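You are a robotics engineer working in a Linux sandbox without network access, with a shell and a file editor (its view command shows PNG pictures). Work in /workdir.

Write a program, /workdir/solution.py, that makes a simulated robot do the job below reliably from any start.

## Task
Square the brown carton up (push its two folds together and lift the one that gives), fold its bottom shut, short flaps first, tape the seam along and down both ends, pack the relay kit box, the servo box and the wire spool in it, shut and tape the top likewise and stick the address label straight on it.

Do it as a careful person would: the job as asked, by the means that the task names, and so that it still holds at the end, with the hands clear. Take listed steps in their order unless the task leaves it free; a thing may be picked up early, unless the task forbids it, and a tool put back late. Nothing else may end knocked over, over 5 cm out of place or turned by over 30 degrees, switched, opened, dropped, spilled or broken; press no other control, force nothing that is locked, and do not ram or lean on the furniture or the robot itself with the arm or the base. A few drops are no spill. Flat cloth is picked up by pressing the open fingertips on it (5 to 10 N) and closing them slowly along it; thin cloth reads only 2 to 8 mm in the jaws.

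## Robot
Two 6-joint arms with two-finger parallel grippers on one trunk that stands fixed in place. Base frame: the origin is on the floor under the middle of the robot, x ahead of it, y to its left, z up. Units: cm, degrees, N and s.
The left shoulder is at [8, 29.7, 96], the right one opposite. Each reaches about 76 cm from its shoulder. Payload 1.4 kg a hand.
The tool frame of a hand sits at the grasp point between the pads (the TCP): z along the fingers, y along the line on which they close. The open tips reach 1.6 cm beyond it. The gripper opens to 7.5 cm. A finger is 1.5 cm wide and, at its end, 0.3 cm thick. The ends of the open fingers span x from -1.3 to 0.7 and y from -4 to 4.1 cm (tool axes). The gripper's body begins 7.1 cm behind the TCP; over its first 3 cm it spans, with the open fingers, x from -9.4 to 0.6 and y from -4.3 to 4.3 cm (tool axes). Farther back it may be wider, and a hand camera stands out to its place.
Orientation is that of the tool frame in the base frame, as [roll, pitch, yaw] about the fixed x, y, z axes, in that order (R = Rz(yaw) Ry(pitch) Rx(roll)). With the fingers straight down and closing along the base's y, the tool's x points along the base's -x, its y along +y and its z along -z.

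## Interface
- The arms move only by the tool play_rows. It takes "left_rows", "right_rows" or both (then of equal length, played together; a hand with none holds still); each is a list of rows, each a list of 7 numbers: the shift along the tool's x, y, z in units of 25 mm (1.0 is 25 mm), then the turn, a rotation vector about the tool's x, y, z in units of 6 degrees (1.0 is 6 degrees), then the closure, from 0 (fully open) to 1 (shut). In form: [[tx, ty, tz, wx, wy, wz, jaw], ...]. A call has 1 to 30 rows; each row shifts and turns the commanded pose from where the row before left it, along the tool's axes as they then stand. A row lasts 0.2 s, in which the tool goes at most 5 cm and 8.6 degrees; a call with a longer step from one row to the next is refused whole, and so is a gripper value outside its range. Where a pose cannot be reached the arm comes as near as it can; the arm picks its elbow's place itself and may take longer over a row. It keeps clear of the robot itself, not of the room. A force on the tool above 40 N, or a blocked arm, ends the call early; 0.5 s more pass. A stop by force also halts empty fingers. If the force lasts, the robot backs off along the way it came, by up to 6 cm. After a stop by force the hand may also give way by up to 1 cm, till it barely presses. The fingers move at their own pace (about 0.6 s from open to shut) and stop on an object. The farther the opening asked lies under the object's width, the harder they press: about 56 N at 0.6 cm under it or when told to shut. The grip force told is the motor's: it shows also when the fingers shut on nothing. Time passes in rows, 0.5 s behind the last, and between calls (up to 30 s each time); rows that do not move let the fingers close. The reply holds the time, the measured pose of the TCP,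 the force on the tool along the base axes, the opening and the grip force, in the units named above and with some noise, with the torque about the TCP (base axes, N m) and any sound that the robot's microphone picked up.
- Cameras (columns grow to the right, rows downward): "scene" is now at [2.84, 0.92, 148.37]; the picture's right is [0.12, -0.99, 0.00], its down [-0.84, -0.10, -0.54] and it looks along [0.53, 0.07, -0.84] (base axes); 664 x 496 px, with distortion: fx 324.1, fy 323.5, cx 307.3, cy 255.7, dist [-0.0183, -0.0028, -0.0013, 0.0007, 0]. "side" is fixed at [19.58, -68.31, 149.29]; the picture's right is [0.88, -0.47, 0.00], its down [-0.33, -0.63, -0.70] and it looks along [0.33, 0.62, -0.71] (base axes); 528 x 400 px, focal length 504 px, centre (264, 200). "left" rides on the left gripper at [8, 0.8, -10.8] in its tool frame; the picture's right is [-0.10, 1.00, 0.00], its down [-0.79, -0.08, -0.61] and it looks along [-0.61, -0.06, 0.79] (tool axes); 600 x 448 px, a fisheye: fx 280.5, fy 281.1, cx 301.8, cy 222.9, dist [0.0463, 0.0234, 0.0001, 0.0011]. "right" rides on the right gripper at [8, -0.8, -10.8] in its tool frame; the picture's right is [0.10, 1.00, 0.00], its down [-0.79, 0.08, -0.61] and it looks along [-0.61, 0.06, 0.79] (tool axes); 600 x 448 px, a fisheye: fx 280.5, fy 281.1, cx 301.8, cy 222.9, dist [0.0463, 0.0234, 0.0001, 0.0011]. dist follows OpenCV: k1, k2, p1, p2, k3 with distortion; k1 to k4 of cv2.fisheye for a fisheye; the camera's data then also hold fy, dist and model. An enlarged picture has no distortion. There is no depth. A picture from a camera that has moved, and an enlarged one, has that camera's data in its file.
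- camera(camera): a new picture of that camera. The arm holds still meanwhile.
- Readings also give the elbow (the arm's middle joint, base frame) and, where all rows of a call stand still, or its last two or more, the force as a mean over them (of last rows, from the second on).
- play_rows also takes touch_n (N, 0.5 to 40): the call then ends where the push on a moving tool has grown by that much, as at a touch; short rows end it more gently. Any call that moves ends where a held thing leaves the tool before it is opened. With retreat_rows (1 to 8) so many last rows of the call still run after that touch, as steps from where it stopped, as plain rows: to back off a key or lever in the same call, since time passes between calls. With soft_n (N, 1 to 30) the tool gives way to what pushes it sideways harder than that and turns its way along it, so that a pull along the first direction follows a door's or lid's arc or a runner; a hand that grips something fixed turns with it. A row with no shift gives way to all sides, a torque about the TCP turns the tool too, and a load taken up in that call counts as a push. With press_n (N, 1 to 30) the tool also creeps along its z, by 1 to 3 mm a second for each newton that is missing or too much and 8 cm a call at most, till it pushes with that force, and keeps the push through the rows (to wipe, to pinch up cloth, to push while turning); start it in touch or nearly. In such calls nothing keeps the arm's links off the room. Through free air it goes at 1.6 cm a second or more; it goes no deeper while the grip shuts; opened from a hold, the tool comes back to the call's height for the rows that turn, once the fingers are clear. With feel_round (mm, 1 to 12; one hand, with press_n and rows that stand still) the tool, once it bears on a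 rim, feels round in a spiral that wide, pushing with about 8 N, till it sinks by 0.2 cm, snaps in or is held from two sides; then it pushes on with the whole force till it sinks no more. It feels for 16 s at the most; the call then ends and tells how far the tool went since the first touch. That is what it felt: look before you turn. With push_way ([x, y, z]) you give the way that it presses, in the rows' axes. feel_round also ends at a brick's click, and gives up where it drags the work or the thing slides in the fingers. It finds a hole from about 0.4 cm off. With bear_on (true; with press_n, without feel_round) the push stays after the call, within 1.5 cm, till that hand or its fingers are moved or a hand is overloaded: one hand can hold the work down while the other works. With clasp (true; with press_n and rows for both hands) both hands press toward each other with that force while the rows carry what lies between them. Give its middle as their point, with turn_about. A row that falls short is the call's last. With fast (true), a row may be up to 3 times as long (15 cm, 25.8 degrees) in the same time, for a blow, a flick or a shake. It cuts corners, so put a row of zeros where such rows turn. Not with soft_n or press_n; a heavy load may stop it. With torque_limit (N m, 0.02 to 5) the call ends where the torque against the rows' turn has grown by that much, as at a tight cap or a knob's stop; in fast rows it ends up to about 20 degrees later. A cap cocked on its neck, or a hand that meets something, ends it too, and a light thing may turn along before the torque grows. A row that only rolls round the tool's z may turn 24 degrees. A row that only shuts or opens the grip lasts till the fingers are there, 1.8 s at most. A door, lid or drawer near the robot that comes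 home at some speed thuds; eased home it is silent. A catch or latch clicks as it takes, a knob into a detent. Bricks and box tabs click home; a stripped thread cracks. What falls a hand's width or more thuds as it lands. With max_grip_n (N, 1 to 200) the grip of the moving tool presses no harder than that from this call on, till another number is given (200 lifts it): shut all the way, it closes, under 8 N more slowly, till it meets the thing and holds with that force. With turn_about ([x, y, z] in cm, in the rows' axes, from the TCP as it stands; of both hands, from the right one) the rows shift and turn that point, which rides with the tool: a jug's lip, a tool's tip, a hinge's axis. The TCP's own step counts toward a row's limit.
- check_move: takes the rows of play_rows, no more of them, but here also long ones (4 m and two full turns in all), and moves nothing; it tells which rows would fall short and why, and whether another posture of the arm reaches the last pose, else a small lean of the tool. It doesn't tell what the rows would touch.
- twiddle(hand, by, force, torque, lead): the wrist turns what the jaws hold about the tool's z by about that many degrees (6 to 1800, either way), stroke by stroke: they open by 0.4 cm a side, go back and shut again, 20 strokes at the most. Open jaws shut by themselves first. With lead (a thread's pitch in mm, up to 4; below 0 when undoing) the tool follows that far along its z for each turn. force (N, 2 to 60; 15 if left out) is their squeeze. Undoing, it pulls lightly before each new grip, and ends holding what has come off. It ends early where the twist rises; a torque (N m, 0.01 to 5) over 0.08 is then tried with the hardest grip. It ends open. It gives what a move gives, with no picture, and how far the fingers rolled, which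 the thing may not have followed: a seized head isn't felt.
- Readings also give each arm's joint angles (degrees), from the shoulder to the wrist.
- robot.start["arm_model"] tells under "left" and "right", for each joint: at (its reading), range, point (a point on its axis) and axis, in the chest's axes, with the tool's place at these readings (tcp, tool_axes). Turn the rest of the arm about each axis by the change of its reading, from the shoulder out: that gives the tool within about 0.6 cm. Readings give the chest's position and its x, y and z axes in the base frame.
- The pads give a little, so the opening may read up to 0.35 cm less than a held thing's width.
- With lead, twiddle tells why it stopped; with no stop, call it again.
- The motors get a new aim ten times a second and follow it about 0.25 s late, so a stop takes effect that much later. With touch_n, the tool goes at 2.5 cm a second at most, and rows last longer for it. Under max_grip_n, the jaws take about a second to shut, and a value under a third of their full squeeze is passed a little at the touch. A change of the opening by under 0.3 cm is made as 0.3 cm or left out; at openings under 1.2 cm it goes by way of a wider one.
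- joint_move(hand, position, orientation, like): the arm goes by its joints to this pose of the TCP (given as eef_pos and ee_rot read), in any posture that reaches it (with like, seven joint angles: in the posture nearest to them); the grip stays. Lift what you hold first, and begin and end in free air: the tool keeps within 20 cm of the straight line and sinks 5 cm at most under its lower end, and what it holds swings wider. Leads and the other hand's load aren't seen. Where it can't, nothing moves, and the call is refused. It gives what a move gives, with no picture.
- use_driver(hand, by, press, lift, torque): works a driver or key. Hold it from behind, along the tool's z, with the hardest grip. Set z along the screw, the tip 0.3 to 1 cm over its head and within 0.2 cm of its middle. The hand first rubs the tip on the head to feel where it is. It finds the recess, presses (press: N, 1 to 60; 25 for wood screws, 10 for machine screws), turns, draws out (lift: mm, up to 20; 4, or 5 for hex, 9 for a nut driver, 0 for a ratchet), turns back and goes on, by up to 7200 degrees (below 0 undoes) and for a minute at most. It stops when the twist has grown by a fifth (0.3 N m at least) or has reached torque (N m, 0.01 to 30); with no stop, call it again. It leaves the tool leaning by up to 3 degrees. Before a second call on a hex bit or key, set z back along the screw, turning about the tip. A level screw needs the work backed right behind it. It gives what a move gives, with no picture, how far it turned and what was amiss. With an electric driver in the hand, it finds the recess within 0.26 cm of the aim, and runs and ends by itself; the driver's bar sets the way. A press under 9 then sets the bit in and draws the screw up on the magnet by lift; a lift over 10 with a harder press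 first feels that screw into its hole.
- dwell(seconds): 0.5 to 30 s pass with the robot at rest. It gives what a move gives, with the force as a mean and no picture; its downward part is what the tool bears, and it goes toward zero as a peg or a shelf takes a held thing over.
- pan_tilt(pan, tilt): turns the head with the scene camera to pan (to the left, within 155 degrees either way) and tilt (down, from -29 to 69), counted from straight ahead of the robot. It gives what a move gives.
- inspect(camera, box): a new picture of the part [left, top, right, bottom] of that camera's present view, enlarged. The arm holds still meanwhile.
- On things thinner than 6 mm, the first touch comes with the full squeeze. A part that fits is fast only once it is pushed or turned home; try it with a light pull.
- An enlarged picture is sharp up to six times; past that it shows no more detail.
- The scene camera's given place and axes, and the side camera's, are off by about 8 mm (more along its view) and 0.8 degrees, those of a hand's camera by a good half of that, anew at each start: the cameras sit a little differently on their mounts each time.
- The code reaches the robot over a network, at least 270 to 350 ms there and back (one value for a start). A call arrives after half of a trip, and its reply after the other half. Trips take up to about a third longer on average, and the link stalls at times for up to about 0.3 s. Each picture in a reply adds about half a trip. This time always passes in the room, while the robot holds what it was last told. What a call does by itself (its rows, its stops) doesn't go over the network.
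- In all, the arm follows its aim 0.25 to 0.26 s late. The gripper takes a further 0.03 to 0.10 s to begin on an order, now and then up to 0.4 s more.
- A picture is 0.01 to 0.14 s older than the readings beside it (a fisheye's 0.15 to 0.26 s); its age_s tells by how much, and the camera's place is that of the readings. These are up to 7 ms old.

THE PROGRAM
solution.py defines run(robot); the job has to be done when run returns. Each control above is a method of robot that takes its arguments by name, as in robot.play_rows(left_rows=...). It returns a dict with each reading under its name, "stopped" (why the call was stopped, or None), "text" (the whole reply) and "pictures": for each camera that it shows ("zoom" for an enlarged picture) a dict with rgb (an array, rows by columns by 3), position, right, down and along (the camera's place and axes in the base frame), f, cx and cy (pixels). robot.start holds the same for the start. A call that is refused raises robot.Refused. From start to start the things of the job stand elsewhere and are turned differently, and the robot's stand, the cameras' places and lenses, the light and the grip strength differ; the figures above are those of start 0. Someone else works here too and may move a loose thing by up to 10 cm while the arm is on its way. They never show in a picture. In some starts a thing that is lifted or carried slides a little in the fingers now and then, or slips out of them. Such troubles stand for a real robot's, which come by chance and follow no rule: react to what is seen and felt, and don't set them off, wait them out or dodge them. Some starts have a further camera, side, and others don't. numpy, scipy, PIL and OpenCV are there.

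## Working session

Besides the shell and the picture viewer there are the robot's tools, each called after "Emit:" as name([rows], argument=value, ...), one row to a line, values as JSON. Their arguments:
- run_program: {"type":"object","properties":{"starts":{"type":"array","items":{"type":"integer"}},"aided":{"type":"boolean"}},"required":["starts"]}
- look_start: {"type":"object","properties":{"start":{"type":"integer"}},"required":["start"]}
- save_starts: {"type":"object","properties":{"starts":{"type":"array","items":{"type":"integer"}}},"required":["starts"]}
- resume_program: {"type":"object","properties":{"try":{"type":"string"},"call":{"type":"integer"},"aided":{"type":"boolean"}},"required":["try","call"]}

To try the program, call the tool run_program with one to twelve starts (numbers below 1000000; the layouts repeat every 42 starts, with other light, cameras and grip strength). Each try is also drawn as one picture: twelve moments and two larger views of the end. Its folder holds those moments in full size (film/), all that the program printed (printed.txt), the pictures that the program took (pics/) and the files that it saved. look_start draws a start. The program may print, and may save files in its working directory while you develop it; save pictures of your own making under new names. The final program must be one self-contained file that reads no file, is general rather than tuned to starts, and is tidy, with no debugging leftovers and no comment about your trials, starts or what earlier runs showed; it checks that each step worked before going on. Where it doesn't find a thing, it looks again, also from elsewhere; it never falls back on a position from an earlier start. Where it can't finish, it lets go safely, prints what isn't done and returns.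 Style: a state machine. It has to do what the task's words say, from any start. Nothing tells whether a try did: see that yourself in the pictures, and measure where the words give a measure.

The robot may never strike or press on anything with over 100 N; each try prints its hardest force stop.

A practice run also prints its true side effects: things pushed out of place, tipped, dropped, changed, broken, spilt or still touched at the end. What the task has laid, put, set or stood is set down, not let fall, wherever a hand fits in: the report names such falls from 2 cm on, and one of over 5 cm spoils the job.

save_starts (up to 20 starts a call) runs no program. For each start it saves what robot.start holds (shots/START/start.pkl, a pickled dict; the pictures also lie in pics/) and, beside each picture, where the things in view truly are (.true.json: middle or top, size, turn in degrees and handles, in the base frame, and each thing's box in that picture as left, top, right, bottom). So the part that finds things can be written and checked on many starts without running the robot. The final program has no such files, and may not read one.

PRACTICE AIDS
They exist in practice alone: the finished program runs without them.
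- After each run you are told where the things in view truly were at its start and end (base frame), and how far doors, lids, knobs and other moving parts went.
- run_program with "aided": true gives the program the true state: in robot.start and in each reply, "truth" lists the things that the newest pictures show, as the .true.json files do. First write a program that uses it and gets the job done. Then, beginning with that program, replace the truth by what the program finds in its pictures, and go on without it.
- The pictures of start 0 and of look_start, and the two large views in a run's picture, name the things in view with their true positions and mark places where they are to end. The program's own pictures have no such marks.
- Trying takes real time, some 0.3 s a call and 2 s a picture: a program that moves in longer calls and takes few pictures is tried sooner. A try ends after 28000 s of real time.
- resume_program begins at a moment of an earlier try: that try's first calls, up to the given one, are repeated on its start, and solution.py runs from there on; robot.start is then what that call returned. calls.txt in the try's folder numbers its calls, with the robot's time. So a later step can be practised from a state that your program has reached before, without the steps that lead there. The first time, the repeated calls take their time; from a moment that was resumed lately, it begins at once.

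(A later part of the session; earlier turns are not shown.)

```bash
cd /workdir && wc -l src/*
```

```text
   129 src/a_geom.py
   115 src/b_arm.py
   184 src/c_motion.py
   173 src/d_shot.py
    95 src/e_carton.py
   149 src/e_fit.py
   140 src/e_things.py
    39 src/f_calibrate.py
   106 src/g_room.py
   226 src/h_plans.py
   230 src/h_tools.py
    36 src/i_eyes.py
   318 src/j_worker.py
   390 src/k_job.py
    42 src/l_run.py
  2372 total
```

```bash
cd /workdir && cat src/k_job.py
```

```text
# ---------------------------------------------------------------- the job

SQUARING_PLACE, FLAP_PLACE, TAPING_PLACE = vec(44, -12, -90), vec(39, -4, -90), vec(42, -15, -49)
TIPPING_PLACE, PACKING_PLACE = vec(44, -10, -90), {LEFT: vec(38, -1, -130), RIGHT: vec(38, -2, -50)}


class Job(Worker):
    """The state machine: each state does one step, checks it and names the next state."""

    def __init__(self, robot):
        super().__init__(robot)
        self.bottom_done, self.packer, self.label_roll, self.drags = False, LEFT, None, 0

    def survey(self):
        self.raise_arms()
        shots = self.eyes.calibrate()
        found = {}
        for name, finder in {'carton': find_flat, **FINDERS}.items():
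            found[name] = first_found(map(finder, chain(shots, self.views())))
            if found[name] is None:
                raise Failed('the %s is not to be seen' % name)
        self.carton = Carton(found.pop('carton'), 90, 2)
        self.room.places.update(found)
        shot = max(shots, key=lambda shot: shot.axes[2] @ unit(self.carton.centre - shot.origin))
        known = shot.outline(self.room.boxes()[1:] + [self.carton.hull(), PLATE], 1.2)
        self.room.edge = edge = find_edge(shot, self.carton.centre, known)
        left = rz(edge[2])[:2, 1]
        wall = max([place[:2] @ left + 12 for place in found.values()] + [vec(x, 43) @ left for x in (-15, 15)])
        self.room.places['wall'] = np.r_[edge[:2] + wall * left, edge[2]]
        leaflet = find_leaflet(shot, edge, known)
        if leaflet is not None:
            self.room.places['leaflet'] = leaflet
        self.packer = LEFT if np.mean([found[name][1] for name in ITEMS]) > 0 else RIGHT
        self.look()
        return 'park_gun'

    # -- squaring up

    def park_gun(self):
        """Lays the gun aside, to make room for the carton and ready for the grip that it is used with."""
        parking = plan_gun_parking(self.room, self.carton)
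        if parking is not None and self.gun_home is None:
            self.find('gun')
            self.move_gun(parking)
        return 'square_up'

    def square_up(self):
        flat, room = self.carton, self.room
        if flat.corner > 30:
            return 'stand_up'
        plan = plan_squaring(room, flat) if abs(wrap(flat.place[2] + 90)) < 70 else None
        if not plan or plan.score < 0.4 and self.drags < 5:
            _, way = first_good(stations(room, flat, SQUARING_PLACE, beside=SQUARING_HANDS),
                                lambda goal: weakest(plan_drag(room, flat, goal), lambda: plan_squaring(room, goal)), 1.3)
            if way and (not plan or way.score > plan.score + 0.3):
                self.drag(way)
                return 'square_up'
        if not plan:
            raise Failed('there is no room to square the carton up')
        self.lift_fold(plan)
        if self.carton.corner < 30:
            raise Failed('the carton stayed flat')
        return 'stand_up'

    def lift_fold(self, plan):
        arms, flat = self.arms, self.carton
        along, R = flat.R[:, 0], {hand: plan.poses[hand][0][1] for hand in HANDS}
        tips = {hand: plan.poses[hand][0][0] + R[hand] @ TIP for hand in HANDS}
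        arms.travel({hand: tip_at(tips[hand] + 5 * Z, R[hand]) for hand in HANDS}, 1)
        self.still_there()
        arms.follow([{hand: tip_at(tips[hand] + 1.8 * Z, R[hand]) for hand in HANDS}], step=1.2)
        for hand in HANDS:
            arms.shift(hand, -3.3 * Z, step=0.3, touch_n=10)
            tips[hand][2] = arms.point(hand)[2]
        table, hover = tips[RIGHT][2], 0.55
        for inward in (0, 1, 2, 3, 3.7):
            arms.play({RIGHT: between(arms.aim[RIGHT], tip_at(tips[RIGHT] - inward * along + hover * Z, R[RIGHT]), 2)})
            hover += 0.6 * (table + 0.3 - arms.point(RIGHT)[2])
        tips = {LEFT: arms.point(LEFT), RIGHT: vec(*arms.point(RIGHT)[:2], table + hover)}

        def push(force, tip):
            goals = {LEFT: pressing(LEFT, tip_at(tips[LEFT], R[LEFT]), 0.7 * force * along - 3 * Z),
                     RIGHT: pressing(RIGHT, tip_at(tip, R[RIGHT]), -force * along)}
            return {hand: between(arms.aim[hand], goal, max(4, steps_between(arms.aim[hand], goal, 1.5, 4))) for hand, goal in goals.items()}

        def span():
            return (arms.point(RIGHT) - arms.point(LEFT)) @ along

        arms.play(push(6, tips[RIGHT]))
        shut, fold = span(), tips[RIGHT]
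        for force, height in ((12, 0), (14, 1.5), (14, 3.2), (20, 3.2), (25, 3.2), (29, 3.2), (32, 3.2), (32, 3.4), (32, 3.6)):
            if not arms.play(push(force, fold + height * Z)) or span() < shut - 3:
                break
            LOG('ramp', force, shut - span(), arms)
        for angle, force in ((22, 16), (33, 10), (45, 6)):
            arms.play(push(force, fold_arc(flat, fold, [angle])[0]))
            LOG('arc', angle, shut - span(), arms)
        opened = span() < shut - 3.2
        if opened:
            for angle, force in ((60, 5), (75, 4), (90, 4), (100, 4), (107, 4)):
                arms.play(push(force, fold_arc(flat, fold, [angle])[0]))
                LOG('arc', angle, shut - span(), arms)
            arms.wait(12)
        back = fold_arc(flat, fold, (90, 75, 60, 45) if opened else (30, 15, 6))
        arms.line(RIGHT, *[tip_at(tip + 0.6 * along, R[RIGHT]) for tip in back], step=1)
        arms.follow([{LEFT: tip_at(tips[LEFT] + 2.5 * (Z - 0.7 * along), R[LEFT]),
                      RIGHT: tip_at(back[-1] + 2 * along + 5 * Z, R[RIGHT])}], step=1.5)
        self.raise_arms()
        self.look(flat.but(corner=60, place=flat.place - np.r_[along[:2] * (1 + WIDTH / 2 * (1 - cos(60))), 0]), flat)

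    def drag(self, plan):
        """Slides the flat carton under two fingertips, making up for what the soft joints leave undone."""
        arms, ahead = self.arms, dict.fromkeys(HANDS, np.zeros(3))

        def above(step, height):
            return {hand: (poses[step][0] + height * Z, poses[step][1]) for hand, poses in plan.poses.items()}

        def pressed(step):
            return {hand: pressing(hand, (p + ahead[hand], R), -7 * Z) for hand, (p, R) in above(step, 0).items()}

        arms.travel(above(0, 4), 1)
        self.still_there()
        self.drags += 1
        arms.follow([above(0, 0.5), pressed(0)], step=0.8)
        goals = {hand: arms.point(hand) + poses[3][0] - poses[0][0] for hand, poses in plan.poses.items()}
        arms.follow([pressed(step) for step in (1, 2, 3)], step=0.8)
        for _ in range(3):
            ahead = {hand: ahead[hand] + np.clip(goals[hand] - arms.point(hand), -1.5, 1.5) * (X + Y) for hand in HANDS}
            arms.follow([pressed(3)], step=0.5)
        arms.follow([above(3, 0.5), above(3, 4)], step=1)
        self.raise_arms()
        self.look(plan.goal, self.carton)

    def stand_up(self):
        """Tips the lying carton so that its working end is on top."""
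        if self.carton.tilt:
            tube = self.carton
            ideal = vec(*FLAP_PLACE[:2], tube.place[2] / 2 - 45)
            _, plan = first_good(stations(self.room, tube.but(tilt=0), ideal, 60), lambda c: plan_raising(self.room, tube, c), 1.2)
            if not plan:
                raise Failed('there is no room to stand the carton up')
            self.by_flaps(plan)
        if self.carton.tilt:
            raise Failed('the carton did not stand up')
        return 'pick' if self.bottom_done else 'true_up'

    def true_up(self):
        """Bends the corner creases past square until the tube stays square."""
        for seconds in (4, 15, 30):
            off = self.carton.corner - 90
            if abs(off) < 5:
                break
            corner = WIDEST_CORNER + 3 if off < 0 else 60 - off / 2
            plan = self.bring(FLAP_PLACE, lambda c: plan_shear(self.room, c, corner), 0.3, 60)
            self.by_flaps(plan, 7, seconds)
        if abs(self.carton.corner - 90) > 9:
            raise Failed('the carton will not stay square')
        return 'fold_short'

    # -- folding and taping

    def fold_short(self):
        """Folds both short flaps in and pinches them against their walls till they set."""
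        for _ in range(2):
            if self.carton.flaps[SHORT].min() > 85 or self.carton.flaps[LONG].max() > 30:
                return 'fold_long'
            plan = self.bring(FLAP_PLACE, lambda c: plan_short(self.room, c), 0.7)
            self.approach(plan, 1 - PINCH_OPEN / 7.5)
            self.play(plan, range(1, 5), step=1.2)
            self.arms.grip(HANDS, 1 - PINCH_SHUT / 7.5)
            self.arms.wait(30)
            self.arms.grip(HANDS, 1 - PINCH_OPEN / 7.5)
            self.play(plan, [5], step=1.5)
            self.raise_arms()
            self.look(self.carton.folded(SHORT, 90), refolded=True)
        if self.carton.flaps[SHORT].min() < 75:
            raise Failed('a short flap springs back too far')
        return 'fold_long'

    def fold_long(self):
        """Folds one long flap down and holds it till it sets, while the other hand backs the carton."""
        if self.carton.flaps[LONG].min() > 44:
            return 'fetch_gun'
        self.bring(TAPING_PLACE, lambda c: weakest(plan_tape(self.room, c), lambda: plan_long(self.room, c)))
        walls, arms = facing_walls(self.carton, LONG), self.arms
        hand = RIGHT if self.carton.flaps[walls[RIGHT]] <= 44 else LEFT
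        poses = plan_long(self.room, self.carton).poses
        arc, backing = poses[hand][:6], poses[OTHER[hand]][6]
        off = backing[0] + 2 * self.carton.outward(walls[OTHER[hand]]), backing[1]
        arms.travel({hand: arc[0], OTHER[hand]: off}, 1)
        self.still_there()
        arms.line(OTHER[hand], backing, step=0.7)
        force = vec(0, 4, 0)
        for angle in (*range(0, 91, 10), 90):
            axes = self.carton.folded([walls[hand]], angle).axes[4 + walls[hand]] * vec(1, -1, 1)
            tip = flap_arc(self.carton, walls[hand], [angle], LONG_RADIUS)[0]
            arms.line(hand, pressing(hand, tip_at(tip, arc[0][1]), axes @ force), step=0.6)
            force = np.clip(force + 3.5 * (tip - arms.point(hand)) @ axes, (-5, 2, -3), (5, 20, 6))
        arms.wait(25)
        arms.line(OTHER[hand], off, step=0.7)
        arms.line(hand, *arc[:0:-1], step=1.2)
        self.raise_arms()
        self.look(self.carton.folded([walls[hand]], 52), refolded=True)
        if self.carton.flaps[walls[hand]] <= 44:
            raise Failed('a long flap springs back too far')
        return 'fold_long'

    def fetch_gun(self):
        self.find('gun')
        self.bring(TAPING_PLACE, lambda c: plan_tape(self.room, c), 0.3)
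        for _ in range(3):
            plan = plan_gun_grasp(self.room, self.carton, self.room.places['gun'], WORK_GRIP)
            if plan and plan.score > 0.6:
                self.take_gun(WORK_GRIP)
                self.arms.line(RIGHT, laden(plan.poses[RIGHT][2], WORK_GRIP), step=1.5)
                return 'tape'
            parking = plan_gun_parking(self.room, self.carton)
            if parking is not None:
                self.move_gun(parking)
        raise Failed('the gun cannot be taken in hand')

    def tape(self):
        """The left hand holds the flaps down while the gun runs up the far end, along the seam and down the near end."""
        arms, plan = self.arms, plan_tape(self.room, self.carton)
        if not plan:
            raise Failed('there is no room to tape the carton')
        shut, left = self.carton.folded(WALLS, 90), plan.poses[LEFT]
        stroke = Stroke(arms, self.eyes, shut)
        arms.travel({RIGHT: stroke.command(*GUN_COURSE[0])})
        self.check_hold(RIGHT)
        stroke.go(*GUN_COURSE[0])
        stroke.sight()
        if abs(stroke.aside) > 3.5:
            raise Failed('the gun has slipped in the hand')
        arms.travel({LEFT: left[0]}, 0)
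        self.still_there()
        arms.line(LEFT, left[1], step=0.6)
        arms.line(LEFT, left[2], pressing(LEFT, left[2], -18 * Z), step=0.4, jaw=0.35, jaws_over=(0, 0.5))
        if arms.point(LEFT)[2] > shut.on_top(0, 0)[2] + 2:
            raise Failed('the long flaps do not close')
        level = stroke.up_far_end()
        arms.line(LEFT, left[2], left[1], step=0.6)
        arms.line(LEFT, left[3], step=1, jaw=1)
        arms.line(LEFT, pressing(LEFT, left[4], -15 * Z), step=0.5)
        finished = stroke.down_near_end(level)
        arms.line(LEFT, left[4], left[3], step=0.6)
        self.raise_arms(LEFT)
        self.set_down(RIGHT)
        self.raise_arms()
        if taped_share(self.look(shut), self.carton) < 0.9 or not finished:
            self.carton = self.carton.folded(LONG, 60)
            raise Failed('the tape is not laid all along')
        return 'return_gun' if self.bottom_done else 'turn_over'

    def turn_over(self):
        """Lays the carton on its side, open end toward the robot."""
        if self.carton.tilt == 0:
            self.by_clasp(self.bring(TIPPING_PLACE, lambda c: abs(c.place[2] + 90) < 25 and plan_clasp(self.room, c, c.but(tilt=-90)), 0.7))
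        if self.carton.tilt != -90:
            raise Failed('the carton did not tip over')
        self.carton, self.bottom_done = self.carton.other_end(), True
        return 'stand_up'

    # -- packing

    def unpacked(self):
        return next((name for name in ITEMS if name not in self.carton.contents), None)

    def take_item(self, name, plan, grip):
        (hand, poses), = plan.poses.items()
        self.take_up(hand, name, grip, poses, grip_width(name, grip))
        self.arms.line(hand, poses[2], step=1.5)
        return hand

    def pick(self):
        name, hand = self.unpacked(), self.packer
        if name is None:
            return 'fold_short'
        self.find(name)
        if not packing_picks(self.room, None, name, hand):
            return 'shift'
        self.carton = self.carton.facing(PACKING_PLACE[hand][2])
        if slots_for(self.carton, name)[0, 1] < 0:
            return 'turn_round'
        plan = self.bring(PACKING_PLACE[hand], lambda c: plan_item(self.room, c, name, hand), 0.3)
        self.take_item(name, plan, plan.goal)
        return 'put'

    def turn_round(self):
        """Turns the carton so that the next slot comes to the side away from the packing arm, where the hand has room."""
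        ideals = [PACKING_PLACE[self.packer] + angle * Z for angle in (180, -180, 140, -140, 110, -110)]
        goals = [goal for ideal in ideals for goal in stations(self.room, self.carton, ideal, 0)[:4]]
        _, plan = first_good(goals, lambda goal: plan_carry(self.room, self.carton, goal))
        if not plan:
            raise Failed('there is no room to turn the carton round')
        self.by_flaps(plan)
        return 'pick'

    def shift(self):
        """Sets a thing that lies badly for packing down in a better spot."""
        name = self.unpacked()
        plan = self.bring(PACKING_PLACE[self.packer], lambda c: plan_shift(self.room, c, name, self.packer), 0.1)
        grip, spot = plan.goal
        self.set_down(self.take_item(name, plan, grip), spot)
        self.raise_arms()
        return 'pick'

    def put(self):
        (hand, (name, grip, _)), = self.held.items()
        plan = plan_put(self.room, self.carton, name, hand, grip)
        if not plan:
            raise Failed('there is no room for the %s in the carton' % name)
        self.approach(plan, None)
        self.check_hold(hand)
        self.eyes.from_hand(hand)
        self.play(plan, range(1, 5), step=1)
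        self.play(plan, [5], step=0.6)
        self.eyes.from_hand(hand)
        self.let_go(hand, self.arms.opening(hand) + LET_GO)
        self.play(plan, range(4, -1, -1), step=1.2)
        return 'check_in'

    def check_in(self):
        """Looks into the carton for the thing that was handled last."""
        name = self.unpacked()
        self.raise_arms()
        seen = find_inside(self.look(), self.carton, name)
        if seen is not None:
            slot = min(slots_for(self.carton, name), key=lambda slot: np.linalg.norm(slot - seen))
            self.carton = self.carton.but(contents={**self.carton.contents, name: slot if np.linalg.norm(slot - seen) < 3.5 else seen})
        return 'pick'

    # -- finishing

    def return_gun(self):
        self.find('gun')
        aim = home = self.gun_home
        for leeway in (1, 1, 1.3, 1.6):
            place = self.room.places['gun']
            if np.linalg.norm(placed(ROLL, place) - placed(ROLL, home)) < 2.5 * leeway and abs(wrap(place[2] - home[2])) < 14 * leeway:
                return 'peel'
            self.move_gun(aim)
            aim = aim + np.clip(wrap(home - self.room.places['gun']), (-2, -2, -10), (2, 2, 10))
        raise Failed('the gun is not back in its place')

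    def peel(self):
        self.find('label')
        plan, arms = self.bring(TAPING_PLACE, lambda c: plan_label(self.room, c), 0.4), self.arms
        arms.travel({LEFT: plan.poses[LEFT][0]}, 0.35)
        self.eyes.from_hand(LEFT)
        self.play(plan, (1, 2), step=0.5)
        self.eyes.from_hand(LEFT)
        arms.grip([LEFT], 1)
        self.play(plan, (3, 4, 5), step=0.5)
        self.eyes.from_hand(LEFT)
        self.label_roll, arms.load[LEFT] = plan.goal, LABEL_BALLS * vec(1, np.sign(plan.poses[LEFT][0][1][2, 1]), 1, 1)
        return 'stick'

    def stick(self):
        arms, plan = self.arms, plan_stick(self.room, self.carton, self.label_roll)
        if not plan:
            raise Failed('there is no room to stick the label on')
        left, right = plan.poses[LEFT], plan.poses[RIGHT]
        arms.travel({LEFT: left[0]})
        self.still_there()
        self.eyes.close_up(arms.point(LEFT), 12)
        self.eyes.from_hand(LEFT)
        arms.line(LEFT, *left[1:5], step=0.5)
        self.eyes.close_up(arms.point(LEFT), 12)
        arms.load[LEFT] = ()
        arms.travel({RIGHT: right[4]}, 1)
        arms.line(RIGHT, right[5], pressing(RIGHT, right[5], -6 * Z), step=0.5)
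        arms.line(LEFT, left[5], step=0.15, jaw=0.84, jaws_over=(0, 1))
        arms.line(LEFT, *left[6:], step=0.5)
        self.eyes.from_hand(LEFT)
        arms.line(RIGHT, right[5], right[4], step=0.7)
        self.raise_arms(LEFT)
        for x in (0, -4):
            spot = right[5][0] + (x - PINNING[5][0]) * self.carton.R[:, 0], right[5][1]
            arms.line(RIGHT, (spot[0] + 3 * Z, spot[1]), step=1.5)
            arms.line(RIGHT, spot, pressing(RIGHT, spot, -6 * Z), spot, (spot[0] + 3 * Z, spot[1]), step=0.5)
        return 'check_label'

    def check_label(self):
        self.raise_arms()
        label = find_stuck_label(self.look(), self.carton)
        if label is None:
            raise Failed('the label is not to be seen on the carton')
        print('Done.' if abs(label[2]) < 10 else 'Not done: the label is %.0f degrees askew.' % abs(label[2]))
        return None
```

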